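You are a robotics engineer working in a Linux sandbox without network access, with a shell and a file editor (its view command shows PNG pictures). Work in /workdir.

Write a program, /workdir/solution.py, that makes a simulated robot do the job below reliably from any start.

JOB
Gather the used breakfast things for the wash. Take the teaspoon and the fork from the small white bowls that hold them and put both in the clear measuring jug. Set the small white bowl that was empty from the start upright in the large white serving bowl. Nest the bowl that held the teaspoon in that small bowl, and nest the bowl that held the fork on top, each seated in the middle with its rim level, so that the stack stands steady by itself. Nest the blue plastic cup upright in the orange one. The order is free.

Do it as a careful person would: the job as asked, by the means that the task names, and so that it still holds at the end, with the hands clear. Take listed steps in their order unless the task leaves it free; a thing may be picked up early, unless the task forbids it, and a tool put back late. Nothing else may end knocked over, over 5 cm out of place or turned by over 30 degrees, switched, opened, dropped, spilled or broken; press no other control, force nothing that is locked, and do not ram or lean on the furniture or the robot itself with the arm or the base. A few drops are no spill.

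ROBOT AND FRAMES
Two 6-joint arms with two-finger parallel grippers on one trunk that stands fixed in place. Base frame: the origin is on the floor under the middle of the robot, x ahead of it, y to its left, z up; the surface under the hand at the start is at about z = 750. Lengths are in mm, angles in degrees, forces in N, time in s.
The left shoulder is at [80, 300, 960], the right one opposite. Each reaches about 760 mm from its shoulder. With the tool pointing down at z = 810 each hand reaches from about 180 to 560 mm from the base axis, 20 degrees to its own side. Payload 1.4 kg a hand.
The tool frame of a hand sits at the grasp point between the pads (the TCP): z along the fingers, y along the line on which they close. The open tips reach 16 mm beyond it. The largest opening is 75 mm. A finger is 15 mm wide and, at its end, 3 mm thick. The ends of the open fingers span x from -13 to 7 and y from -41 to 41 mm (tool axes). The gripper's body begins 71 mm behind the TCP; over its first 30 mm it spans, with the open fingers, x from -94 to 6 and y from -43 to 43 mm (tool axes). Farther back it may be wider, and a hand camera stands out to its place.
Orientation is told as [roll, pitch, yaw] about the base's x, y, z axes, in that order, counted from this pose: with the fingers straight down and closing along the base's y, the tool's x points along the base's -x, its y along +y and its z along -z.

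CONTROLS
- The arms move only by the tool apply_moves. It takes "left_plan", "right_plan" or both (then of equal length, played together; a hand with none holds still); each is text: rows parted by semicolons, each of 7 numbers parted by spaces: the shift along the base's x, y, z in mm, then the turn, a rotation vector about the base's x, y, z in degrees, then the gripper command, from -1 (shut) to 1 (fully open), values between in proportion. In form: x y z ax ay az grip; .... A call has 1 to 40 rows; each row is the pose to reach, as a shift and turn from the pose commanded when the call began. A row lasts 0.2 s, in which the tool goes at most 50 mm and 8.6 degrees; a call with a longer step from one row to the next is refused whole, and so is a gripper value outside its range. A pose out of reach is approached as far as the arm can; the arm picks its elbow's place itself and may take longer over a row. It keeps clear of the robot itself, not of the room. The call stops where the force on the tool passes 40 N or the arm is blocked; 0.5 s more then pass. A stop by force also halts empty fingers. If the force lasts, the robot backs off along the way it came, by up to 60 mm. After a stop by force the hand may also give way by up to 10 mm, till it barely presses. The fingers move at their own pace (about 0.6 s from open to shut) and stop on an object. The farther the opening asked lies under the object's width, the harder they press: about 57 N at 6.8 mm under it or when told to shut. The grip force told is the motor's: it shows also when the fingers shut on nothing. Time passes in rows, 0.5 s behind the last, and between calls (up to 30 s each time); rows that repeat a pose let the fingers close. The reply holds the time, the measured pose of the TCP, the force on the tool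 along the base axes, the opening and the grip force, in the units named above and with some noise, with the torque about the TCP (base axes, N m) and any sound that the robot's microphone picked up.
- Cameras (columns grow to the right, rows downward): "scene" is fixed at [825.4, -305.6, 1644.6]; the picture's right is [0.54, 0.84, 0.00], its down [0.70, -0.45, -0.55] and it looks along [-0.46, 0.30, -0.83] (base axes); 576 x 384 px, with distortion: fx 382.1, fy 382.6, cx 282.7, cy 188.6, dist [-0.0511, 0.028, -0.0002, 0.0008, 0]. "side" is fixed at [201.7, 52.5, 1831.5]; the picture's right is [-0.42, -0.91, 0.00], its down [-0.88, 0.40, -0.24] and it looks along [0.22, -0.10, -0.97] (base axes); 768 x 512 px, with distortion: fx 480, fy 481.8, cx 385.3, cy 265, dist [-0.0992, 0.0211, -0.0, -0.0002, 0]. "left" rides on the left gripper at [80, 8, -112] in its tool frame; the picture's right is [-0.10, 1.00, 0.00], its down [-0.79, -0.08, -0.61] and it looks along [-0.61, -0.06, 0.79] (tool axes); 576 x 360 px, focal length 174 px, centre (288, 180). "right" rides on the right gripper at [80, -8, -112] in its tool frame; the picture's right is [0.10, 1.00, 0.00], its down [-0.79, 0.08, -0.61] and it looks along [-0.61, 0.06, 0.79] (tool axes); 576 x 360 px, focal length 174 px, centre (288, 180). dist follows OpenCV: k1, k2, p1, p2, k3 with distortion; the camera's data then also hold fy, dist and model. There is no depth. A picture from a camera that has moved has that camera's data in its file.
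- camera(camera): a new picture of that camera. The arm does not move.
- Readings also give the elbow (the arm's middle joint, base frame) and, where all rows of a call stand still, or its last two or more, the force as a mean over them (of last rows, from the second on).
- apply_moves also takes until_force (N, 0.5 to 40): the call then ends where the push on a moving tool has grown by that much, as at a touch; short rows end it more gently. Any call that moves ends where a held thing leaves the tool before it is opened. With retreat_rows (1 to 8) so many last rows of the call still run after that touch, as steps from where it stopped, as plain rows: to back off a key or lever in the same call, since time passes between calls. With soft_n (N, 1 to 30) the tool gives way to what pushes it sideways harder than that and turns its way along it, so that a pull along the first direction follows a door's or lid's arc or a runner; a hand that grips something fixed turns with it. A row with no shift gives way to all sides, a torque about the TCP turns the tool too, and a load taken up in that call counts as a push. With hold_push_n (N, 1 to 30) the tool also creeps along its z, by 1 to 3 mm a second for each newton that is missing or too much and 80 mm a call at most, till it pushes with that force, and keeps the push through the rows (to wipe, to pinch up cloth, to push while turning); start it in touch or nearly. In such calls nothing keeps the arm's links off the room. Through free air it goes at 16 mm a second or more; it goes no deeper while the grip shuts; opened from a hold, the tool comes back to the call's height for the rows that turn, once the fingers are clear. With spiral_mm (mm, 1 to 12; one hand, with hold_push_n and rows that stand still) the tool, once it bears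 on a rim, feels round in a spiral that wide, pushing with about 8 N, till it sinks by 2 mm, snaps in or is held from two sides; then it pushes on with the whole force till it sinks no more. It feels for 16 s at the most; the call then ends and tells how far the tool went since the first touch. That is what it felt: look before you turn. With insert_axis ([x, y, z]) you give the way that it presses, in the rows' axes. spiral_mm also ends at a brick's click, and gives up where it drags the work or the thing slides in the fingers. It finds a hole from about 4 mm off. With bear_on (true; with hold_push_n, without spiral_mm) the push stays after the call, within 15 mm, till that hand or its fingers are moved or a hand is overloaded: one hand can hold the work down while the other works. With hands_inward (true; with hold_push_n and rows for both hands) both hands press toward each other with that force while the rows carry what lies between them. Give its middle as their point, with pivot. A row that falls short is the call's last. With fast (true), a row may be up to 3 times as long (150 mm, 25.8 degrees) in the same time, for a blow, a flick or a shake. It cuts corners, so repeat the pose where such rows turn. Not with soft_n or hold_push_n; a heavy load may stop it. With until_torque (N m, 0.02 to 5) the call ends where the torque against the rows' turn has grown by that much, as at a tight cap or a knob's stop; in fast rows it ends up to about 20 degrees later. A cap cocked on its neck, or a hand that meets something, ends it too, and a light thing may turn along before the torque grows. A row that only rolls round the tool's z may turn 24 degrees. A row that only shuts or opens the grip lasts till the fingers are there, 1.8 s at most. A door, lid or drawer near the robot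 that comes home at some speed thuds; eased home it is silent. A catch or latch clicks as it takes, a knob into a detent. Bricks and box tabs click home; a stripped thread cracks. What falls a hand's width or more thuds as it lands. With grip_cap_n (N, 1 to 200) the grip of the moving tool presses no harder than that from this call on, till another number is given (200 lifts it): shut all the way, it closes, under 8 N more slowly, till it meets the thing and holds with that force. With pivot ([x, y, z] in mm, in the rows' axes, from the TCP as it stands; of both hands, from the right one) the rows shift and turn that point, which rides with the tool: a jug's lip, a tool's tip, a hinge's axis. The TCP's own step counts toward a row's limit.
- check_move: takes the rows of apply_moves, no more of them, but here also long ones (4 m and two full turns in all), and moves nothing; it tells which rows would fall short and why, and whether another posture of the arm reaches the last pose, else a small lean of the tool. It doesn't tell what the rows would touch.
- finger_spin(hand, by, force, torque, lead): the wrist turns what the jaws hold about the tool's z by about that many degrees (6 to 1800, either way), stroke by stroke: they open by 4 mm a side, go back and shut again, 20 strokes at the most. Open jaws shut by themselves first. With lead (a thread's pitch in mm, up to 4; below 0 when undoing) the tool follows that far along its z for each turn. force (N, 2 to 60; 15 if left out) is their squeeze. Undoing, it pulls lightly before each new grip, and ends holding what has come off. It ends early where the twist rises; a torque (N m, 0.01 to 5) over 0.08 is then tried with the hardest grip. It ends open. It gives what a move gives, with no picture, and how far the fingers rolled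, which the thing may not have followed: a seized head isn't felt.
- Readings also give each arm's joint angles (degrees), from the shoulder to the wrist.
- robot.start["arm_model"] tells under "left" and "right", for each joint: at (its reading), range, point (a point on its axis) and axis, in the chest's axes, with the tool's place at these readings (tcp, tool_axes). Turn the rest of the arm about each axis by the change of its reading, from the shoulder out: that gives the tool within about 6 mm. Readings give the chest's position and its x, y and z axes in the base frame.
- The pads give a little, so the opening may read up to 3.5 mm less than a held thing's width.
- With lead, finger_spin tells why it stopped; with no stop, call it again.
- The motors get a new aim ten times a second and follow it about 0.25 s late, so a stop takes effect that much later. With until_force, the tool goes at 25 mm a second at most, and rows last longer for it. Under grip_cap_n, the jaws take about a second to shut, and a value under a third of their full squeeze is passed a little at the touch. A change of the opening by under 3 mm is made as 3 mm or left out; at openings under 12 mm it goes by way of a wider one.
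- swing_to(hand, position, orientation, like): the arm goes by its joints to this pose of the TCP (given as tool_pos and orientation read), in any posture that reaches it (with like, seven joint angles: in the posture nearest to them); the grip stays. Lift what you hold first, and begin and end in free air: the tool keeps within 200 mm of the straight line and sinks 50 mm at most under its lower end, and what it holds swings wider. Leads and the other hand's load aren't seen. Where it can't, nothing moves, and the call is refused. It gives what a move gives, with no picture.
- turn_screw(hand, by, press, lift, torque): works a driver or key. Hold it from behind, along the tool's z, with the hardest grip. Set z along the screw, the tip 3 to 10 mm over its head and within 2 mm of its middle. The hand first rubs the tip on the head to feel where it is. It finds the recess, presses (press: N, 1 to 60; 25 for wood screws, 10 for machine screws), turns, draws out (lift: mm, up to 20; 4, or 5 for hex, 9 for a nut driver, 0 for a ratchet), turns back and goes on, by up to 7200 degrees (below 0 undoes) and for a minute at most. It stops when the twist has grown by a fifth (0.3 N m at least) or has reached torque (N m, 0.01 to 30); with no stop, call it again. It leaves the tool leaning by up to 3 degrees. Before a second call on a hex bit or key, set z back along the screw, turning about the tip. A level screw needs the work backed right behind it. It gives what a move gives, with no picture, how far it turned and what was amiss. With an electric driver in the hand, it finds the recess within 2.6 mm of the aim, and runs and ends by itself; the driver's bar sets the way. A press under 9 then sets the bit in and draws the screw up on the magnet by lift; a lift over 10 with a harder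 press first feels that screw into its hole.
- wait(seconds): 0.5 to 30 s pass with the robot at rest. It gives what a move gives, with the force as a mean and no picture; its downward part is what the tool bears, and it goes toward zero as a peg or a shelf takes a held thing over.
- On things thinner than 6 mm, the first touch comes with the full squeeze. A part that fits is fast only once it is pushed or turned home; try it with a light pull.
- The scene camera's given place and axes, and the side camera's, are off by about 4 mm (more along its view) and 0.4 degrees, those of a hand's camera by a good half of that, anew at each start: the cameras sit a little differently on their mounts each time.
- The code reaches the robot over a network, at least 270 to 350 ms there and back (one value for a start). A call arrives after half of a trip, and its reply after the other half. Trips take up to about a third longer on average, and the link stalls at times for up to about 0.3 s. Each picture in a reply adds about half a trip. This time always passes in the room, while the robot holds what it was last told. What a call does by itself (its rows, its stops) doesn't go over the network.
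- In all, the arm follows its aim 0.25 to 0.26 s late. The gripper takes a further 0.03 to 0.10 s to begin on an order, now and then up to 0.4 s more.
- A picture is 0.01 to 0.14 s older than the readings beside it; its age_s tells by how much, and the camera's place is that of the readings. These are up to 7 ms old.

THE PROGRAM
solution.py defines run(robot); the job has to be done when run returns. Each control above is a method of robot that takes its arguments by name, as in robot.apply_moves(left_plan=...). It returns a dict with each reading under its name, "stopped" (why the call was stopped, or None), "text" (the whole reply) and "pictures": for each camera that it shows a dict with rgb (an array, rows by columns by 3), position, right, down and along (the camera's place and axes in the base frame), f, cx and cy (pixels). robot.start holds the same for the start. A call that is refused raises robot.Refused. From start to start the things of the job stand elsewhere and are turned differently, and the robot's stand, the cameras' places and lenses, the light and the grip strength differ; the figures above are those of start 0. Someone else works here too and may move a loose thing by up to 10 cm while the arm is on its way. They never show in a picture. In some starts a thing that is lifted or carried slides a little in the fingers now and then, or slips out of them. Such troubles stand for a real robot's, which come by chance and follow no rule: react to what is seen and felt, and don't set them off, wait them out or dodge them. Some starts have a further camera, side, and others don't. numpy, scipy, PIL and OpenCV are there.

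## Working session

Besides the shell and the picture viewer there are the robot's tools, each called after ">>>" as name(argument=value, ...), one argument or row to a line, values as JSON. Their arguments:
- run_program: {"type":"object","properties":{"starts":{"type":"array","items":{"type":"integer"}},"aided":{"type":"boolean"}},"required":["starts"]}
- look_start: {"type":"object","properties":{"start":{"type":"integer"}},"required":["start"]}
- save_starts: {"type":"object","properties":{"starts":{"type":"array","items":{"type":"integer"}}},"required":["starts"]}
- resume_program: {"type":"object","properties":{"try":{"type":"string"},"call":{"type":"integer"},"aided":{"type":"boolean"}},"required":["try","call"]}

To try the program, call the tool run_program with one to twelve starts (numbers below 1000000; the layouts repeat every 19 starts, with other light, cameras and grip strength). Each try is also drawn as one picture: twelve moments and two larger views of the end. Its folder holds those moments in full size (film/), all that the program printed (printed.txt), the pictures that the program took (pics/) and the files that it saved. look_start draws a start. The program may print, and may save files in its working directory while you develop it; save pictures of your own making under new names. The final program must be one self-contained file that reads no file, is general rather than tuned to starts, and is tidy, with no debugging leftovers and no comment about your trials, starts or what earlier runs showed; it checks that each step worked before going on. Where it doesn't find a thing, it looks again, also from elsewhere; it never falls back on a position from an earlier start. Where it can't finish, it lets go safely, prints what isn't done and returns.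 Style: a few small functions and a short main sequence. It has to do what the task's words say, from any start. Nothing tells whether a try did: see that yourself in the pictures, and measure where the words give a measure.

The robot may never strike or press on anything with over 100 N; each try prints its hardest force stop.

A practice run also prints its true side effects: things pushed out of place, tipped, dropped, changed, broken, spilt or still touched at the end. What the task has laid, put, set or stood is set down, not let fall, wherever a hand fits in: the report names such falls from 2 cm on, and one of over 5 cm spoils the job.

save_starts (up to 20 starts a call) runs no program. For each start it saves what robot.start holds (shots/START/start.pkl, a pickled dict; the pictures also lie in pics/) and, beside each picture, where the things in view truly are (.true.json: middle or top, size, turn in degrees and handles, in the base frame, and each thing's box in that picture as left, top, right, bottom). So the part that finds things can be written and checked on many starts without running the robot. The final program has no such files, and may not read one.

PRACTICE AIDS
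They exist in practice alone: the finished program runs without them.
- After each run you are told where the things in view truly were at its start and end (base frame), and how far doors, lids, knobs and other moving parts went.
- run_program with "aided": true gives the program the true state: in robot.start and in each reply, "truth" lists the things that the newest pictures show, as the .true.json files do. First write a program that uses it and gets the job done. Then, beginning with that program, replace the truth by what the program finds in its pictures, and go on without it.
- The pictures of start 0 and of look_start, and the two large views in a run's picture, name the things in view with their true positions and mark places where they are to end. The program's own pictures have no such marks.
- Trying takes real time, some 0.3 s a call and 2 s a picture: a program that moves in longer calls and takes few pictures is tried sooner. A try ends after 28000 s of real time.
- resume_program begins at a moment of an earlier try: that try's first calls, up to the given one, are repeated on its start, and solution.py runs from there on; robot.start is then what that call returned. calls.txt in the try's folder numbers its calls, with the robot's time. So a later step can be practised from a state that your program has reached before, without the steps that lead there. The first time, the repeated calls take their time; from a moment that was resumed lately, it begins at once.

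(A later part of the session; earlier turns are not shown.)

```bash
cd /workdir; sed -n 1,420p prog.py
```

```text
"""Gathers the breakfast things: cutlery into the jug, the bowls into a stack, one cup into the other.

Lengths are in mm. Every vessel is a known shape whose outline is fitted to the pictures; the same fit tells how far
the cameras and hands are from where they are read. Each thing is taken, put in its place and checked there.
"""
from contextlib import suppress
from itertools import permutations

import cv2
import numpy as np
from scipy.linalg import block_diag
from scipy.spatial.transform import Rotation

TABLE = 750.0
ABOVE_ALL = TABLE + 185
HAND_CAMERA = np.array([80, 0, -112])
X, Y, UP = np.eye(3)
TOOL_DOWN = np.diag([-1.0, 1.0, -1.0])
JOINTS = [0, 1, 3, 4, 5, 6]
JOINT_PLAY = np.radians([0.25, 0.8, 0.45, 0.33, 0.38, 0.32])
STRETCHED_ELBOW = np.radians(34)
RANDOM = np.random.default_rng(0)

# Vessels: (depth below the rim, outer radius).
BOWL = [(0, 73.6), (1.2, 75), (8, 74), (18, 71.5), (28, 68), (38, 62.5), (48, 55), (58, 44), (67, 31)]
SERVING_BOWL = [(0, 123), (2, 125), (12, 123), (26, 119.5), (41, 113), (56, 104), (71, 90.5), (85, 73.5), (99, 50)]
CUP = [(0, 36.3), (1, 36.5), (50, 32.6), (100, 28.5)]
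JUG = [(0, 59.7), (1, 60), (72, 54), (145, 48)]
# Cutlery: (way from the grip toward the head, height, half width), from the handle's end to the tip.
TEASPOON = [(-24, -1, 4), (0, 0, 4), (34, 6, 2.6), (55, 10, 2), (68, 9, 2.5), (76, 7, 10), (90, 6, 14), (103, 6, 12), (114, 7, 4)]
FORK = [(-52, -3, 5.5), (0, 0, 5), (35, 0, 3.2), (58, -3, 3), (70, -5, 7), (84, -6, 11), (112, 1, 12), (142, 15, 10)]
LEAST_SHARE = {"white": 0.38, "blue": 0.28, "orange": 0.25, "clear": 0.18, "steel": 0.25}
# How far a vessel's pose may be off: shifts in mm and turns in radians, in its own axes.
ON_TABLE = np.array([6, 6, 0.2, 0.002, 0.002, 0.002])
ANYHOW = np.array([4, 4, 4, 0.06, 0.06, 0.06])


class Trouble(Exception):
    """A step did not go as planned."""


def trace(*a):
    pass


# Geometry

def unit(v):
    return v / np.maximum(length(v)[..., None], 1e-9)


def length(v):
    return np.linalg.norm(v, axis=-1)


def ramp(value, low, high):
    return np.clip((value - low) / (high - low), 0, 1)


def grid(*values):
    return [v.ravel() for v in np.meshgrid(*values, indexing="ij")]


def apply(matrix, v):
    return (matrix @ np.asarray(v, float)[..., None])[..., 0]


def turn(vector):
    """Rotation matrices from rotation vectors of any leading shape."""
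    return Rotation.from_rotvec(vector.reshape(-1, 3)).as_matrix().reshape(vector.shape + (3,))


def about(axis, degrees):
    return turn(np.radians(degrees)[..., None] * axis)


def turn_between(start, end):
    """Rotation vectors that take the axes start to the axes end."""
    change = end @ np.swapaxes(start, -1, -2)
    return Rotation.from_matrix(change.reshape(-1, 3, 3)).as_rotvec().reshape(change.shape[:-1])


def placed(points, centres, axes):
    """Points of a body's own frame in the base frame, for each of the body's poses."""
    return centres[..., None, :] + points @ np.swapaxes(axes, -1, -2)


def moved(twists, lever):
    """Shifts and turns as they act on a point at the end of that lever."""
    return np.hstack([twists[:, :3] + np.cross(twists[:, 3:], lever), twists[:, 3:]])


def resample(rows, run, marks):
    return np.stack([np.interp(marks, run, column) for column in rows.T], -1)


def ring(count):
    angle = np.linspace(0, 2 * np.pi, count, endpoint=False)
    return np.stack([np.cos(angle), np.sin(angle), 0 * angle], 1)


def box(xs, ys, zs):
    return np.stack(grid(xs, ys, zs), 1).astype(float)


TILES = box([330, 530, 730], np.arange(-500, 501, 200), [0])
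SHIFTS = np.pad(box(*[np.arange(-104, 105, 4)] * 2, [0]), ((0, 0), (0, 3)))
LOOKOUTS = box([450, 650], [-300, 0, 300], [TABLE + 150])


# What carries the cameras

class Stand:
    """error holds the shift and the turn that give a fixed camera's true pose."""

    def __init__(self, name, picture):
        self.name, self.place, self.error = name, np.array(picture["position"]), np.zeros(6)

    def correct(self, place, axes):
        return place + self.error[:3], turn(self.error[3:]) @ axes

    def twists(self, point):
        return moved(np.eye(6), point - self.place)


class Arm:
    """q holds the joint readings, error the six joints' offsets and a shift that give the true pose."""

    def __init__(self, robot, name):
        model, chest = robot.start["arm_model"][name], np.array(robot.start["chest position"])
        self.robot, self.name = robot, name
        self.zero = np.radians(model["at"])[JOINTS]
        self.low, self.high = np.radians(np.add(model["range"], [2, -2]))[JOINTS].T
        self.pivots, self.spindles = np.array(model["point"])[JOINTS] + chest, unit(np.array(model["axis"])[JOINTS])
        self.tcp, self.tool = np.array(model["tcp"]) + chest, Rotation.from_matrix(np.array(model["tool_axes"]).T).as_matrix()
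        self.error, self.lag, self.grip, self.load = np.zeros(9), np.zeros(6), 75, None
        self.low[2], self.q = STRETCHED_ELBOW, self.zero
        self.read(robot.start)
        self.aim = self.seen_at = self.q

    def forward(self, q, error=np.zeros(9)):
        """The tool's place and axes, the joints' places, and the Jacobian (turns scaled by 200 mm)."""
        axes, shift, pivots, spindles = np.eye(3) + 0 * q[..., :1, None], error[6:], [], []
        for i, (pivot, spindle) in enumerate(zip(self.pivots, self.spindles)):
            pivots.append(axes @ pivot + shift)
            spindles.append(axes @ spindle)
            axes = axes @ turn(spindle * (q[..., i, None] + error[i] - self.zero[i]))
            shift = pivots[-1] - axes @ pivot
        place, pivots, spindles = axes @ self.tcp + shift, np.stack(pivots, -2), np.stack(spindles, -2)
        jacobian = np.concatenate([np.cross(spindles, place[..., None, :] - pivots), 200 * spindles], -1)
        return place, axes @ self.tool, pivots, jacobian

    def solve(self, place, axes, error, seed):
        """Joint readings for tool poses, and by how much they miss."""
        q, low = np.broadcast_to(seed, place.shape[:-1] + (6,)), np.minimum(self.low, seed)
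        for _ in range(20):
            now, now_axes, _, jacobian = self.forward(q, error)
            miss = np.concatenate([place - now, 200 * turn_between(now_axes, axes)], -1)
            normal = jacobian @ np.swapaxes(jacobian, -1, -2) + (20 + length(miss) ** 2 / 2)[..., None, None] * np.eye(6)
            pull = jacobian @ miss[..., None]
            stuck = np.where(np.linalg.solve(normal, pull)[..., 0] > 0, q >= self.high, q <= low)
            q = np.clip(q + np.linalg.solve(normal + 1e12 * stuck[..., None] * np.eye(6), pull)[..., 0], low, self.high)
        return q, length(miss)

    def slack(self, place, axes):
        """Degrees left to the nearest joint limit; negative out of reach."""
        q, miss = self.solve(place, axes, self.error, self.zero)
        return np.degrees(np.minimum(q - self.low, self.high - q)).min(-1) - miss

    def pose(self):
        return self.forward(self.q, self.error)[:2]

    def correct(self, place, axes):
        """The true pose of what rides on the hand, from the pose that is read."""
        (read, read_axes, *_), (true, true_axes) = self.forward(self.q), self.pose()
        return true + true_axes @ read_axes.T @ (place - read), true_axes @ read_axes.T @ axes

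    def twists(self, point):
        """How each part of the error shifts and turns what rides on the hand."""
        place, _, _, jacobian = self.forward(self.q, self.error)
        return moved(np.vstack([jacobian / np.repeat([1, 200], 3), np.eye(3, 6)]), point - place)

    def doubt(self, degrees, shift):
        """The covariance of joint offsets that leave the tool's place as it is, and of shifts."""
        offsets = np.radians(degrees)[:, None] * np.hstack([np.eye(6), -self.forward(self.q)[3][:, :3]])
        return offsets.T @ offsets + np.diag([0] * 6 + [shift ** 2] * 3)

    def read(self, reply):
        """Takes over the readings. Returns how far a joint has turned since the last ones."""
        place, before = np.array(reply[self.name + "_tool_pos"]), self.q
        axes = Rotation.from_euler("xyz", reply[self.name + "_orientation"], degrees=True).as_matrix() @ TOOL_DOWN
        self.q = self.solve(place, axes, np.zeros(9), np.radians(reply[self.name + "_joint angles"])[JOINTS])[0]
        self.opening = reply[self.name + "_opening"]
        if self.load:
            self.load.follow()
        return np.degrees(np.abs(self.q - before).max())

    def play(self, aims):
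        """One call through these commanded postures."""
        places, axes = self.forward(np.vstack([self.aim, aims]))[:2]
        rows = np.column_stack([places - places[0], np.degrees(turn_between(axes[0], axes)), 0 * places[:, 0] + self.grip / 37.5 - 1])
        reply = self.robot.apply_moves(**{self.name + "_plan": "; ".join(" ".join(f"{v:.2f}" for v in row) for row in rows[1:])})
        moved, self.aim = self.read(reply), aims[-1]
        if reply["stopped"] or "out of reach" in reply["text"]:
            self.aim, self.lag = self.q, np.zeros(6)
        if self.load and (self.opening < 0.6 or "left the tool" in str(reply["stopped"])):
            lost = self.load
            lost.lay(lost.centre, lost.axes)
            lost.lost, lost.inside = True, None
            raise Trouble(f"the {lost.name} is not in the fingers")
        if reply["stopped"] or "out of reach" in reply["text"]:
            raise Trouble(reply["stopped"] or "out of reach")
        return moved

    def sag(self):
        """How far the joints rest off their command beyond their play. What is more than the load can cause is contact."""
        most = np.radians(3.5 if isinstance(self.load, Vessel) else 0.8)
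        return np.clip(self.aim - self.q - self.lag, -most, most)

    def follow(self, postures, pace=1.0):
        """Goes through joint postures; each joint is led by its sag and by the play that its friction gives it."""
        aims, sag = [self.aim], self.sag()
        play = JOINT_PLAY + np.abs(sag) / 5 * bool(self.load)
        for before, posture in zip([self.q, *postures], postures):
            self.lag = np.clip(self.lag + 10 * (posture - before), -play, play)
            aims.append(np.clip(posture + sag + self.lag, self.low - 0.02, self.high + 0.02))
        self.sweep(np.array(aims), pace)

    def sweep(self, aims, pace):
        places, axes = self.forward(aims)[:2]
        run = np.r_[0, np.maximum(length(np.diff(places, axis=0)) / 26, length(turn_between(axes[:-1], axes[1:])) / 0.09).cumsum()]
        aims = resample(aims, run, np.linspace(0, run[-1], int(run[-1] / pace) + 2))
        for first in range(1, len(aims), 32):
            self.play(aims[first:first + 32])
        for _ in range(6):
            if self.play(aims[-1:]) < 0.5:
                break
            trace("moving", np.degrees(self.q[2]))

    def line(self, place, axes=None, pace=0.5):
        start, start_axes = self.pose()
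        share = np.linspace(0, 1, 2 + int(length(place - start) / 25))[1:, None]
        spin = turn_between(start_axes, start_axes if axes is None else axes)
        self.follow(self.solve(start + share * (place - start), turn(share * spin) @ start_axes, self.error, self.q)[0], pace)

    def unload(self):
        """Leaves the load's weight to what it stands on, so that the hand doesn't spring up as it opens."""
        self.sweep(np.array([self.aim, self.q + self.lag]), 0.3)

    def jaws(self, opening):
        self.grip = opening
        self.play(np.array([self.aim, self.aim]))

    def parts(self, opening):
        """The corners of the hand's convex parts in tool axes: two fingers, the slide, the motor, the camera."""
        sections = ((16, (-4, 3), 3), (0, (-13, 7), 6), (-35, (-27, 7), 14), (-71, (-60, 7), 24))
        fingers = [np.vstack([box(xs, side * (opening / 2 + np.array([0, thick])), [z]) for z, xs, thick in sections]) for side in (-1, 1)]
        return fingers + [box((-94, 7), (-45, 45), (-71, -101)), box((-76, -12), (-32, 32), (-101, -150)), box((72, 108), (-24, 24), (-105, -142))]

    def skin(self, opening):
        """Points spread over the hand, in tool axes."""
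        parts = self.parts(opening)
        points = [np.linspace(finger[:-4], finger[4:], 5).reshape(-1, 3) for finger in parts[:2]]
        points += [box(*map(np.linspace, block[0], block[-1], (5, 5, 2))) for block in parts[2:]]
        return np.vstack(points + [np.linspace([-10, 0, -130], [72, 0, -125], 5)])


# Things

class Thing:
    """centre and axes are its pose: the one it was laid in, carried along by the arm that holds it, plus its error."""

    def __init__(self, name):
        self.name, self.arm, self.inside, self.home = name, None, None, None
        self.lay(np.zeros(3), np.eye(3))
        self.lost = True

    def frame(self):
        return self.arm.pose() if self.arm else (np.zeros(3), np.eye(3))

    def lay(self, centre, axes, arm=None):
        if self.arm:
            self.arm.load = None
        if arm:
            arm.load = self
        self.arm, self.error, self.lost = arm, np.zeros(6), False
        origin, frame = self.frame()
        self.laid = frame.T @ (centre - origin), frame.T @ axes
        self.follow()

    def follow(self):
        origin, frame = self.frame()
        self.centre = origin + frame @ (self.laid[0] + self.laid[1] @ self.error[:3])
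        self.axes = frame @ self.laid[1] @ turn(self.error[3:])

    def hold(self):
        """The tool's pose in the thing's own frame."""
        place, axes = self.frame()
        return self.axes.T @ (place - self.centre), self.axes.T @ axes

    def containers(self):
        return [self.inside, *self.inside.containers()] if self.inside else []


class Vessel(Thing):
    """centre is the middle of the rim; seat is the height of its rim over that of the vessel it is to stand in."""
    open_to_take, open_to_leave, leeway, highest_release = 36, 15, 3.5, 10

    def __init__(self, name, colour, profile, seat=None):
        super().__init__(name)
        self.colour, self.seat = colour, seat
        self.depths, self.radii = np.array(profile, float).T
        self.height = self.depths[-1]

    def radius(self, depth):
        return np.interp(depth, self.depths, self.radii)

    def surface(self, count=72):
        """Rings on the outer wall."""
        rings = self.radii[:, None, None] * ring(count) - self.depths[:, None, None] * UP
        return placed(rings.reshape(-1, 3), self.centre, self.axes)

    def twists(self, point):
        return moved(block_diag(self.axes.T, self.axes.T), point - self.centre)

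    def distance(self, points):
        own = (points - self.centre) @ self.axes
        depth, out = -own[..., 2], length(own[..., :2])
        wall = np.maximum(-depth, np.abs(out - self.radius(depth) + 2) - 2)
        handle = np.maximum(8 - depth, np.abs(out - 80) - 22) + 3
        return np.minimum(wall, handle) if self.colour == "clear" else wall

    def ground(self, points):
        """The height of its inside under these points."""
        out = length(points[..., :2] - self.centre[:2])
        depth = np.interp(out + 5, self.radii[:0:-1], self.depths[:0:-1])
        return np.where(out < self.radii[1], self.centre[2] + 1 - np.minimum(depth, self.height - 8), TABLE)

    def slides(self):
        """The ways in which it may slide and swing between the pads."""
        place, axes = self.hold()
        return moved(block_diag(axes.T * [[4], [1], [5]], axes.T * [[0.15], [0.12], [0.04]]), -place - 10 * axes[:, 2])

    def grips(self):
        """Ways to pinch the rim: the tool's poses in the vessel's frame, and how awkward they are."""
        wall, depth = (17, 17) if self.colour == "white" else (5, 13)
        lean, side = grid([10, 20, 30, 40, 48, 56, 64], [-1, 1])
        axes = about(Y, wall) @ about(UP, 90 * side) @ about(Y, -lean) @ TOOL_DOWN
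        tips = [self.radius(depth) - 0.5, 0, -depth] + np.outer(0.65 * depth * np.tan(np.radians(lean)) * side, Y)
        return tips - 16 * axes[..., 2], axes, lean / 3 + np.maximum(lean - 45, 0) / 2

    def sides(self):
        """Turns about itself that leave it as it is for the fingers, and how awkward they are."""
        return about(UP, np.arange(0, 360, 10)), 0

    def seats(self, target, arm):
        """Poses from the target's rim in which to leave it, the ways up from there, and how awkward they are."""
        rise = max(v.centre[2] for v in [target, *target.containers()]) - target.centre[2] + self.height - self.seat + 25
        return np.tile(self.seat * UP, (36, 1)), self.sides()[0], np.tile(rise * UP, (36, 1)), 0

    def stages(self, top):
        """The heights over its seat at which to look on the way down."""
        return self.height - self.seat + 12, self.height - self.seat - 15, 12, -2

    def seated(self, target):
        """Whether it stands upright in the middle of the target, all the way down."""
        offset = self.centre - target.centre
        play = 6 if self.seat > 0 else 14
        return length(offset[:2]) < play and abs(offset[2] - self.seat) < 5 and length(self.axes[:2, 2]) < np.radians(3.5)


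class Utensil(Thing):
    """centre is the grip on the handle; the first axis points to the head, the third off the upper face."""
    open_to_take, open_to_leave, leeway, highest_release = 26, 20, 8, 40

    def __init__(self, name, stations):
        super().__init__(name)
        stations = np.array(stations, float)
        along, height, self.widths = resample(stations, stations[:, 0], np.linspace(*stations[[0, -1], 0], 30)).T
        self.spine, self.middle = np.stack([along, 0 * along, height], 1), (along[0] + along[-1]) / 2 * X
        sides = [self.spine + np.outer(side * self.widths, Y) for side in (-1, 1)]
        border = np.vstack([sides[0], sides[1][::-1]])
        beyond = np.array([side[end] + way * gap * X for side in sides for end, way in ((0, -1), (-1, 1)) for gap in (8, 14)])
        self.strokes = np.vstack([border, beyond - 2.5 * X]), np.vstack([np.roll(border, 1, 0), beyond + 2.5 * X])
        self.margin = np.vstack([border + 5 * step for step in np.vstack([np.eye(3), -np.eye(3)])])
        self.worth = np.r_[np.ones(len(border)), -np.ones(len(beyond))]

    def surface(self, count=None):
        return placed(self.spine, self.centre, self.axes)

    def distance(self, points):
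        own = (points - self.centre) @ self.axes
        return length(own - np.clip(own, self.spine[0] * X, self.spine[-1] * X)) - 10

    def midpoint(self):
        return self.centre + self.axes @ self.middle

    def turn_over(self):
        for points in (self.spine, self.margin, *self.strokes):
            points[:, 2] *= -1

    def grips(self):
        angle, along = grid([-12, 0, 8, 16, 24, 32, 45], [0, 8, 18, 30, 42])
        axes = about(Y, -angle) @ about(UP, 180) @ TOOL_DOWN
        return resample(self.spine, self.spine[:, 0], along) - 5 * axes[..., 2], axes, along / 3

    def sides(self):
        roll = np.arange(-40, 41, 10)
        return about(X, roll), (roll / 9) ** 2

    def seats(self, jug, arm):
        """Head down, with the tip on the floor and the handle leaning away from the arm."""
        swing, lean, farthest, side, height = grid(np.arange(-45, 46, 15), [6, 14, 22, 30], [-26, 5], [-20, 0, 20], [16, 25, 38, 52])
        heading = about(UP, np.degrees(np.arctan2(*(jug.centre - arm.pivots[0])[1::-1])) + swing)
        axes = heading @ about(Y, 90 + lean) @ about(X, 180)
        tips = apply(heading, np.c_[np.clip(32 - 133 * np.tan(np.radians(lean)), -30 + np.abs(side) / 3, farthest), side, 0 * side])
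        centres = tips + np.outer(height - jug.height, UP) - axes @ self.spine[-1]
        awkward = np.abs(swing) / 20 - lean / 4 + np.abs(side) / 5 + np.interp(height, [16, 25, 52], [0, 12, 110])
        return centres, axes, np.outer(jug.height + 31 - height, UP) - 0.3 * tips, awkward
```

```bash
cd /workdir; sed -n 420,800p prog.py
```

```text
    def stages(self, top):
        return top * np.array([0.9, 0.6, 0.3, 0.13, 0])

    def seated(self, jug):
        return self.inside is jug


# Pictures

class View:
    def __init__(self, mount, picture):
        self.mount = mount
        self.place, self.axes = self.given = (
            np.array(picture["position"], float),
            Rotation.from_matrix(np.array([picture[key] for key in ("right", "down", "along")]).T).as_matrix())
        self.focal = np.array([picture["f"], picture.get("fy", picture["f"])])
        self.middle, self.dist = np.array([picture["cx"], picture["cy"]]) - 0.5, picture.get("dist", np.zeros(5))
        self.rgb = cv2.GaussianBlur(np.asarray(picture["rgb"], np.float32), (0, 0), 0.7)
        self.clear = np.pad(np.ones(np.subtract(self.rgb.shape[:2], 4), np.float32), 2)
        self.blurred, self.fit, self.good = {}, {}, True

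    def project(self, points):
        x, y, z = np.moveaxis((points - self.place) @ self.axes, -1, 0)
        z = np.maximum(z, np.hypot(x, y) / 3 + 1)
        x, y = x / z, y / z
        k1, k2, p1, p2, k3 = self.dist
        r2 = np.minimum(x * x + y * y, 1.5)
        gain = 1 + r2 * (k1 + r2 * (k2 + r2 * k3))
        bent = [x * gain + 2 * p1 * x * y + p2 * (r2 + 2 * x * x), y * gain + 2 * p2 * x * y + p1 * (r2 + 2 * y * y)]
        return np.stack(bent, -1) * self.focal + self.middle

    def colours(self, pixels, blur):
        """Logarithms of red, green and blue, so that differences don't depend on the light."""
        if blur not in self.blurred:
            self.blurred[blur] = cv2.GaussianBlur(np.log(self.rgb + 10), (0, 0), blur / 2.5)
        return sample(self.blurred[blur], pixels)

    def along(self, pixels, directions, blur):
        """Near 1 where a clear edge runs in that direction, near -1 where one crosses it."""
        if -blur not in self.blurred:
            down, right = np.gradient(np.log(self.rgb + 10), axis=(0, 1))
            field = np.stack([right ** 2 - down ** 2, 2 * right * down], -1).sum(2) / ((right ** 2 + down ** 2).sum(2, keepdims=True) + 0.01)
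            self.blurred[-blur] = cv2.GaussianBlur(field, (0, 0), blur)
        x, y = np.moveaxis(unit(directions), -1, 0)
        return (sample(self.blurred[-blur], pixels) * np.stack([y * y - x * x, -2 * x * y], -1)).sum(-1)

    def share(self, vessels):
        """How much of these vessels' outlines lay on edges in the last fit."""
        on, seen = sum((self.fit.get(vessel, 0) for vessel in vessels), np.array([0.01, 0.02]))
        return on / seen

    def cover(self, points):
        """The pixels that a convex body covers."""
        image = np.zeros_like(self.clear)
        if ((points - self.place) @ self.axes[:, 2]).min() > 5:
            cv2.fillConvexPoly(image, cv2.convexHull(np.int32(self.project(points) + 0.5)), 1)
        return image


def traced(views, vessel):
    """How much of a vessel's outline lay on edges in these views."""
    on, seen = sum((view.fit.get(vessel, 0) for view in views), np.array([0.01, 0.01]))
    return on / seen


def sample(image, pixels):
    flat = np.float32(pixels).reshape(-1, pixels.shape[-2], 2)
    return cv2.remap(image, flat, None, cv2.INTER_LINEAR).reshape(pixels.shape[:-1] + image.shape[2:])


def outward(pixels):
    """Outward normals of a closed curve."""
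    normals = unit((np.roll(pixels, -1, 0) - np.roll(pixels, 1, 0)) @ [[0, -1], [1, 0]])
    return normals * np.sign((normals * (pixels - pixels.mean(0))).sum())


def outline(view, vessel, count):
    """Points where the view's rays graze the vessel, and the picture's outward normals there."""
    mesh = vessel.surface()
    hull = cv2.convexHull(np.float32(view.project(mesh)), returnPoints=False)[:, 0]
    corners = mesh[np.r_[hull, hull[0]]]
    run = np.r_[0, length(np.diff(corners, axis=0)).cumsum()]
    points = resample(corners, run, np.linspace(0, run[-1], count, endpoint=False))
    return points, outward(view.project(points))


def contrast(colour, inner, outer):
    """From 0 to 1: how well the colours on both sides of an outline suit a vessel of that colour."""
    red, green, blue = np.moveaxis(inner, -1, 0)
    paler, step = blue - outer[..., 2], length(inner - outer)
    if colour == "white":
        return ramp(np.maximum(paler, -0.7 * paler), 0.03, 0.5) * ramp(blue - red, -0.7, -0.4) * ramp(blue, 3.4, 3.9)
    if colour == "blue":
        return ramp(step, 0.1, 0.7) * ramp(blue - red, -0.2, 0.1)
    if colour == "orange":
        return ramp(step, 0.1, 0.5) * ramp(red - green, 0.4, 0.6)
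    return ramp(paler, 0.02, 0.2) * ramp(blue - red, -0.1, -0.25)


def likeness(view, vessel, mask, blur, twists):
    """How much of a vessel's outline and rim matches the picture, and how much is in sight, for each shift and turn."""
    points, normals = outline(view, vessel, 40)
    points = np.vstack([points, vessel.surface(24)[24:48]])
    pixels = view.project(points + twists[:, None, :3] + np.cross(twists[:, None, 3:], points - vessel.centre))
    border, rim = pixels[:, :40], pixels[:, 40:]
    colours = contrast(vessel.colour, *(view.colours(border + side * blur * normals, blur) for side in (-1, 1)))
    lines = [view.along(curve, np.roll(curve, 1, 1) - np.roll(curve, -1, 1), blur / 2.8) for curve in (border, rim)]
    seen = sample(mask, np.hstack([border, pixels]))
    return np.array([(np.hstack([colours, *lines]) * seen).mean(1), seen.mean(1)])


def utensil_likeness(view, utensil, mask, blur, centres, axes):
    """How much of a utensil's outline lies along edges that end with it, and how much is in sight, for each pose."""
    starts, ends = (view.project(placed(points, centres, axes)) for points in utensil.strokes)
    seen = sample(mask, (starts + ends) / 2) * ramp(length(ends - starts), 0, 4)
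    along = view.along((starts + ends) / 2, ends - starts, blur)
    along = np.where(utensil.worth > 0, along, np.maximum(along, 0))
    return np.array([(along * seen) @ utensil.worth, seen @ np.maximum(utensil.worth, 0)]) / len(utensil.worth)


def edges(view, vessel, mask, reach):
    """Points of the outline and the near rim, their pixels' gain per mm, and how far off the picture's edges lie."""
    points, normals = outline(view, vessel, 120)
    rim = vessel.surface()[72:144]
    near = ((view.project(points) - view.project(rim)[:, None]) * normals).sum(2).min(1) > 2 * reach + 1
    points, normals = np.vstack([points, rim[near]]), np.vstack([normals, outward(view.project(rim))[near]])
    pixels, steps = view.project(points), np.arange(-reach - 0.5, reach + 0.6, 0.5)
    gain = apply(np.stack([view.project(points + d) - pixels for d in 0.1 * np.eye(3)], 1) * 10, normals)
    probes = pixels[:, None] + steps[:, None] * normals[:, None]
    change = np.gradient(sample(view.rgb, probes), axis=1) * (sample(mask, probes) > 0.99)[..., None]
    pale = vessel.colour in ("white", "clear")
    strength = np.abs(change[..., 2]) if pale else length(change) / 1.5
    favour = np.where(pale & (change[..., 2] > 0), 0.55, 1) * (1 - 0.4 * (steps / reach) ** 2)
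    best = (np.minimum(strength, 6 + strength / 10) * favour)[:, 1:-1].argmax(1) + 1
    a, b, c = (strength[np.arange(len(best)), best + k] for k in (-1, 0, 1))
    offsets = steps[best] + np.clip(0.25 * (a - c) / np.minimum(a - 2 * b + c, -1e-3), -0.5, 0.5)
    seen = sample(mask, pixels[None])[0] > 0.99
    return points[seen], gain[seen], np.where(b > (0.8 if vessel.colour == "clear" else 1.5), offsets, 1000)[seen]


def search(score, trials, spread, blurs):
    """Keeps the best trials and breeds new ones ever closer round them. Returns the best one and its score."""
    for blur in blurs:
        scores = np.concatenate([score(trials[first:first + 1000], blur) for first in range(0, len(trials), 1000)])
        best = trials[np.argsort(-scores)[:len(trials) // 30]]
        trials = np.vstack([best, best.repeat(29, 0) + RANDOM.normal(size=(29 * len(best), len(spread))) @ spread * blur / blurs[0]])
    return best[0], scores.max()


def robust_step(rows, offsets, reach, information, pull):
    """A least-squares step that explains the offsets but for outliers; and the information that it rests on."""
    step = np.zeros(rows.shape[1])
    for _ in range(6):
        weight = 1 / (1 + ((offsets - rows @ step) / (reach / 2.5)) ** 2) ** 2 / reach ** 2
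        total = rows.T @ (weight[:, None] * rows) + information
        step = np.linalg.solve(total, rows.T @ (weight * offsets) + information @ pull)
    return step, total


# What is known of the scene

class World:
    """A Kalman filter over the errors of the fixed cameras, of the arms and of the vessels' poses."""

    def __init__(self, robot):
        self.robot = robot
        self.arms = [Arm(robot, name) for name in ("left", "right")]
        self.stands = [Stand(name, picture) for name, picture in robot.start["pictures"].items() if name in ("scene", "side")]
        self.serving = Vessel("serving bowl", "white", SERVING_BOWL)
        self.bowls = [Vessel("small bowl", "white", BOWL) for _ in range(3)]
        self.blue, self.orange = Vessel("blue cup", "blue", CUP, 44), Vessel("orange cup", "orange", CUP)
        self.jug = Vessel("jug", "clear", JUG)
        self.vessels = [self.serving, *self.bowls, self.blue, self.orange, self.jug]
        self.cutlery = [Utensil("teaspoon", TEASPOON), Utensil("fork", FORK)]
        doubts = {stand: np.diag([5, 5, 7, 0.008, 0.008, 0.008]) ** 2 for stand in self.stands}
        doubts.update({arm: arm.doubt([1, 2.5, 2.5, 2.5, 1.5, 3], 5) for arm in self.arms})
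        doubts.update({vessel: np.diag(ON_TABLE ** 2) for vessel in self.vessels})
        ends = np.cumsum([len(doubt) for doubt in doubts.values()])
        self.slot = {part: slice(end - len(doubts[part]), end) for part, end in zip(doubts, ends)}
        self.cov = block_diag(*doubts.values())

    def standing(self):
        return [vessel for vessel in self.vessels if not vessel.lost and not vessel.arm]

    def lay(self, thing, centre, axes, doubt, arm=None):
        thing.lay(centre, axes, arm)
        if thing in self.slot:
            slot = self.slot[thing]
            self.cov[slot], self.cov[:, slot] = 0, 0
            self.cov[slot, slot] = np.diag(doubt ** 2)

    def state(self):
        return np.concatenate([part.error for part in self.slot])

    def adopt(self, state, views):
        for part, slot in self.slot.items():
            part.error = state[slot]
        for thing in self.vessels + self.cutlery:
            thing.follow()
        for view in views:
            view.place, view.axes = view.mount.correct(*view.given)

    def motion(self, view, vessel):
        """How each part of the state shifts and turns a vessel, as seen from the view."""
        rows = np.zeros((len(self.cov), 6))
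        for part, sign in ((vessel, 1), (vessel.arm, 1), (view.mount, -1)):
            if part:
                rows[self.slot[part]] += sign * part.twists(vessel.centre)
        return rows

    def picture(self, mount):
        """A new picture, with the robot masked out."""
        view = View(mount, self.robot.camera(camera=mount.name)["pictures"][mount.name])
        view.place, view.axes = mount.correct(*view.given)
        for arm in self.arms:
            place, axes, pivots, _ = arm.forward(arm.q, arm.error)
            bodies = [placed(part + np.sign(part - part.mean(0)) * (2 if arm is mount else 8), place, axes) for part in arm.parts(arm.opening)[:4]]
            bodies += [np.vstack([end + box(*[(-35, 35)] * 3) for end in link]) for link in zip(pivots[1:], pivots[2:]) if arm is not mount]
            for body in bodies:
                view.clear *= 1 - view.cover(body)
        return view

    def masks(self, view):
        """For each vessel, the pixels where no other one hides it."""
        def remoteness(vessel):
            return 0 if vessel.arm else remoteness(vessel.inside) - 0.1 if vessel.inside else length(vessel.centre - view.place)
        free, masks = view.clear, {}
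        for vessel in sorted((v for v in self.vessels if not v.lost), key=remoteness):
            masks[vessel] = free
            for container in vessel.containers():
                masks[vessel] = masks[vessel] * (1 - view.cover(container.surface()) + view.cover(container.surface()[:144]))
            free = free if vessel.colour == "clear" else free - masks[vessel] * view.cover(vessel.surface())
        return masks

    def unexplained(self, view, thing):
        """The pixels whose edges are not those of another known thing."""
        mask = view.clear.copy()
        for vessel in self.standing():
            if thing not in [vessel, *vessel.containers()]:
                rings = np.int32(view.project(vessel.surface()) + 0.5).reshape(-1, 72, 2)
                curves = [cv2.convexHull(rings.reshape(-1, 2)), *rings[[0, -1] if vessel.colour == "clear" else [0]]]
                cv2.polylines(mask, curves, True, 0, int(2 + 6 * view.focal[0] / length(vessel.centre - view.place)))
        for other in self.cutlery:
            if other is not thing and not other.lost:
                mask *= 1 - view.cover(placed(other.margin, other.centre, other.axes))
        return mask

    def refine(self, views, state, prior):
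        """Fits a state to the pictures' edges. Returns how many lie on the outlines, the state and its covariance."""
        information = np.linalg.inv(self.cov)
        self.adopt(state, views)
        masks = [self.masks(view) for view in views]
        for reach in (5, 3.5, 2.5, 1.5, 1.5):
            rows, offsets = [np.zeros((0, len(state)))], [np.zeros(0)]
            for view, mask in zip(views, masks):
                for vessel in mask:
                    points, gain, offset = edges(view, vessel, mask[vessel], reach)
                    rows.append(np.hstack([gain, np.cross(points - vessel.centre, gain)]) @ self.motion(view, vessel).T)
                    offsets.append(offset)
                    view.fit[vessel] = np.array([(np.abs(offset) < 0.8).sum(), len(offset)]) / 120
            step, total = robust_step(np.vstack(rows), np.concatenate(offsets), reach, information, prior - state)
            state = state + step
            self.adopt(state, views)
        return sum(fit[0] for view in views for fit in view.fit.values()), state, np.linalg.inv(total)

    def seek(self, views, part, vessels):
        """The state with one part's error changed, within its doubt, so that these vessels match the pictures best."""
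        state, slot = self.state(), self.slot[part]
        spread = np.linalg.cholesky(self.cov[slot, slot]).T
        pairs = [(view, v, mask, spread @ self.motion(view, v)[slot]) for view in views for v, mask in self.masks(view).items() if v in vessels]

        def score(trials, blur):
            return sum(likeness(view, v, mask, blur, trials @ twists)[0] for view, v, mask, twists in pairs) - 0.002 * length(trials) ** 2
        state[slot] += search(score, 1.4 * RANDOM.normal(size=(900, len(spread))), 0.5 * np.eye(len(spread)), (9, 6, 4, 2.5))[0] @ spread
        return state

    def age(self):
        """Lets the doubts grow, the more the farther an arm has moved."""
        for arm in self.arms:
            far, arm.seen_at = min(1, np.abs(arm.q - arm.seen_at).max() / 0.7), arm.q
            self.cov[self.slot[arm], self.slot[arm]] += arm.doubt(np.full(6, 0.2 + 0.4 * far), 0.7 + 2 * far)
        for vessel in self.vessels:
            doubt = ANYHOW / 3 if vessel.arm else ANYHOW / 6 if vessel.inside else ON_TABLE / 7
            self.cov[self.slot[vessel], self.slot[vessel]] += np.diag(doubt ** 2)

    def align(self, views):
        """Corrects the state by the pictures that match it."""
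        self.age()
        prior, landmarks = self.state(), [v for v in self.standing() if v.colour != "clear"]
        best = self.refine(views, prior, prior)
        for vessel in self.vessels:
            if vessel.arm and traced(views, vessel) < 0.65:
                self.cov[(self.slot[vessel],) * 2] += vessel.slides().T @ vessel.slides()
        searches = [([view], view.mount, landmarks) for view in views if view.share(landmarks) < 0.8]
        searches += [(views, v, [v]) for v in self.vessels if not v.lost and np.diag(self.cov)[self.slot[v]][3] > 3e-4]
        for arguments in searches:
            best = max(best, self.refine(views, self.seek(*arguments), prior), key=lambda result: result[0])
            self.adopt(best[1], views)
        self.refine(views, best[1], prior)
        for view in views:
            view.good = view.share(landmarks) > 0.45
        self.cov = self.refine([view for view in views if view.good], best[1], prior)[2]
        self.adopt(self.state(), views)
        return views

    def look(self, *mounts):
        return self.align([self.picture(mount) for mount in mounts])

    def room_for(self, vessel, centres):
        """Which of these places on the table are within reach and not taken by another vessel."""
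        free = np.min([length(centres - arm.pivots[0]) for arm in self.arms], 0) < 790
        for other in self.standing():
            if other is not vessel and not other.inside:
                free &= length(centres[:, :2] - other.centre[:2]) > vessel.radii[-1] + other.radii[0]
        return free

    def shows(self, views, vessel):
        """Whether the pictures show a vessel on the table where it is thought to be, and nowhere near more clearly."""
        shifts = np.vstack([np.zeros(6), SHIFTS[self.room_for(vessel, vessel.centre + SHIFTS[:, :3])]])
        matched, seen = sum(likeness(view, vessel, self.masks(view)[vessel], 2.5, shifts) for view in views)
        shares = matched / (np.maximum(seen, seen[0]) + 0.01)
        trace("shows", vessel.name, shares[0], seen[0], shares.max() / shares[0])
        return seen[0] < 0.25 or shares[0] > max(0.2, shares.max() / (1.25 + 0.6 / len(views)))

    def ground(self, points):
        """The height of what lies under these points: the table or a vessel's inside."""
        near = [v for v in self.standing() if length(points[..., :2] - v.centre[:2]).min() < v.radii[1]]
        return np.max([0 * points[..., 2] + TABLE] + [vessel.ground(points) for vessel in near], 0)

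    def gaps(self, points, ignore=None):
        """How near each set of points comes to each thing of the job."""
        things = self.standing() + [u for u in self.cutlery if not u.lost and not u.arm and u is not ignore]
        return np.array([thing.distance(points).min(-1) for thing in things] or [np.full(points.shape[:-2], np.inf)])


def find_vessel(world, vessel, views):
    """Searches the table, square by square, for a lost vessel. Returns how well the best place matches, and that place."""
    stand_in, found = Vessel(vessel.name, vessel.colour, np.c_[vessel.depths, vessel.radii]), []
    masks = [world.unexplained(view, vessel) for view in views]
    for tile in TILES:
        stand_in.centre = np.r_[tile[:2], TABLE + vessel.height]
        shifts = SHIFTS[world.room_for(vessel, stand_in.centre + SHIFTS[:, :3])]
        if len(shifts):
            matched, seen = sum(likeness(view, stand_in, mask, 2.5, shifts) for view, mask in zip(views, masks))
            shares = matched / (seen + 0.2 * len(views))
            found.append((shares.max(), stand_in.centre + shifts[shares.argmax(), :3]))
    return max(found, key=lambda f: f[0])


def lying(world, utensil, trials):
    """Poses at rest on the table or on the vessels. A trial is x, y, heading, and a small extra height and pitch."""
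    spine = resample(utensil.spine, utensil.spine[:, 0], np.linspace(*utensil.spine[[0, -1], 0], 60)) - utensil.middle
    middles, pitch = trials[:, :3] * [1, 1, 0], np.zeros(len(trials))
    for _ in range(4):
        points = placed(spine, middles, about(UP, trials[:, 2]) @ about(Y, pitch))
        handle, head = (world.ground(points) - points[..., 2]).reshape(-1, 2, 30).max(2).T
        pitch = pitch + np.degrees((handle - head) / np.ptp(spine[:, 0]))
    axes = about(UP, trials[:, 2]) @ about(Y, pitch + trials[:, 4])
    return middles + np.outer((handle + head) / 2 + 1 + trials[:, 3], UP) - axes @ utensil.middle, axes


def leaning(world, utensil, trials):
    """Poses in the jug, head down, against the wall. A trial is the tip's x and y, heading, extra height and roll."""
    tips = trials[:, :2] - world.jug.centre[:2]
    tips = np.c_[tips / np.maximum(1, length(tips) / 42)[:, None], 9 - world.jug.height + 2 * trials[:, 3]]
    heading = about(UP, trials[:, 2])
    along, across = (tips[:, None] @ heading)[:, 0, :2].T
    room = along + np.sqrt(53 ** 2 - across ** 2)
    lean = np.maximum(np.arctan2(room + 3, -tips[:, 2]), np.arcsin(room / np.ptp(utensil.spine[:, 0])))
    axes = heading @ about(Y, 90 - np.degrees(lean)) @ about(X, 36 * trials[:, 4])
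    return world.jug.centre + tips - axes @ (utensil.spine[-1] * [1, 1, 0.3]), axes


def dangling(world, utensil, trials):
    """Poses between the pads. A trial is the slide along and across the handle, the swing, a shift aside and a roll."""
    place, axes = utensil.arm.pose()
    swing = about(axes[:, 1], trials[:, 2])
    centres = place + apply(swing, utensil.centre - place + apply(utensil.axes, trials[:, [0, 3, 1]] * [0.5, 0.4, 0.3]))
    return centres, swing @ utensil.axes @ about(X, 4 * trials[:, 4])
```

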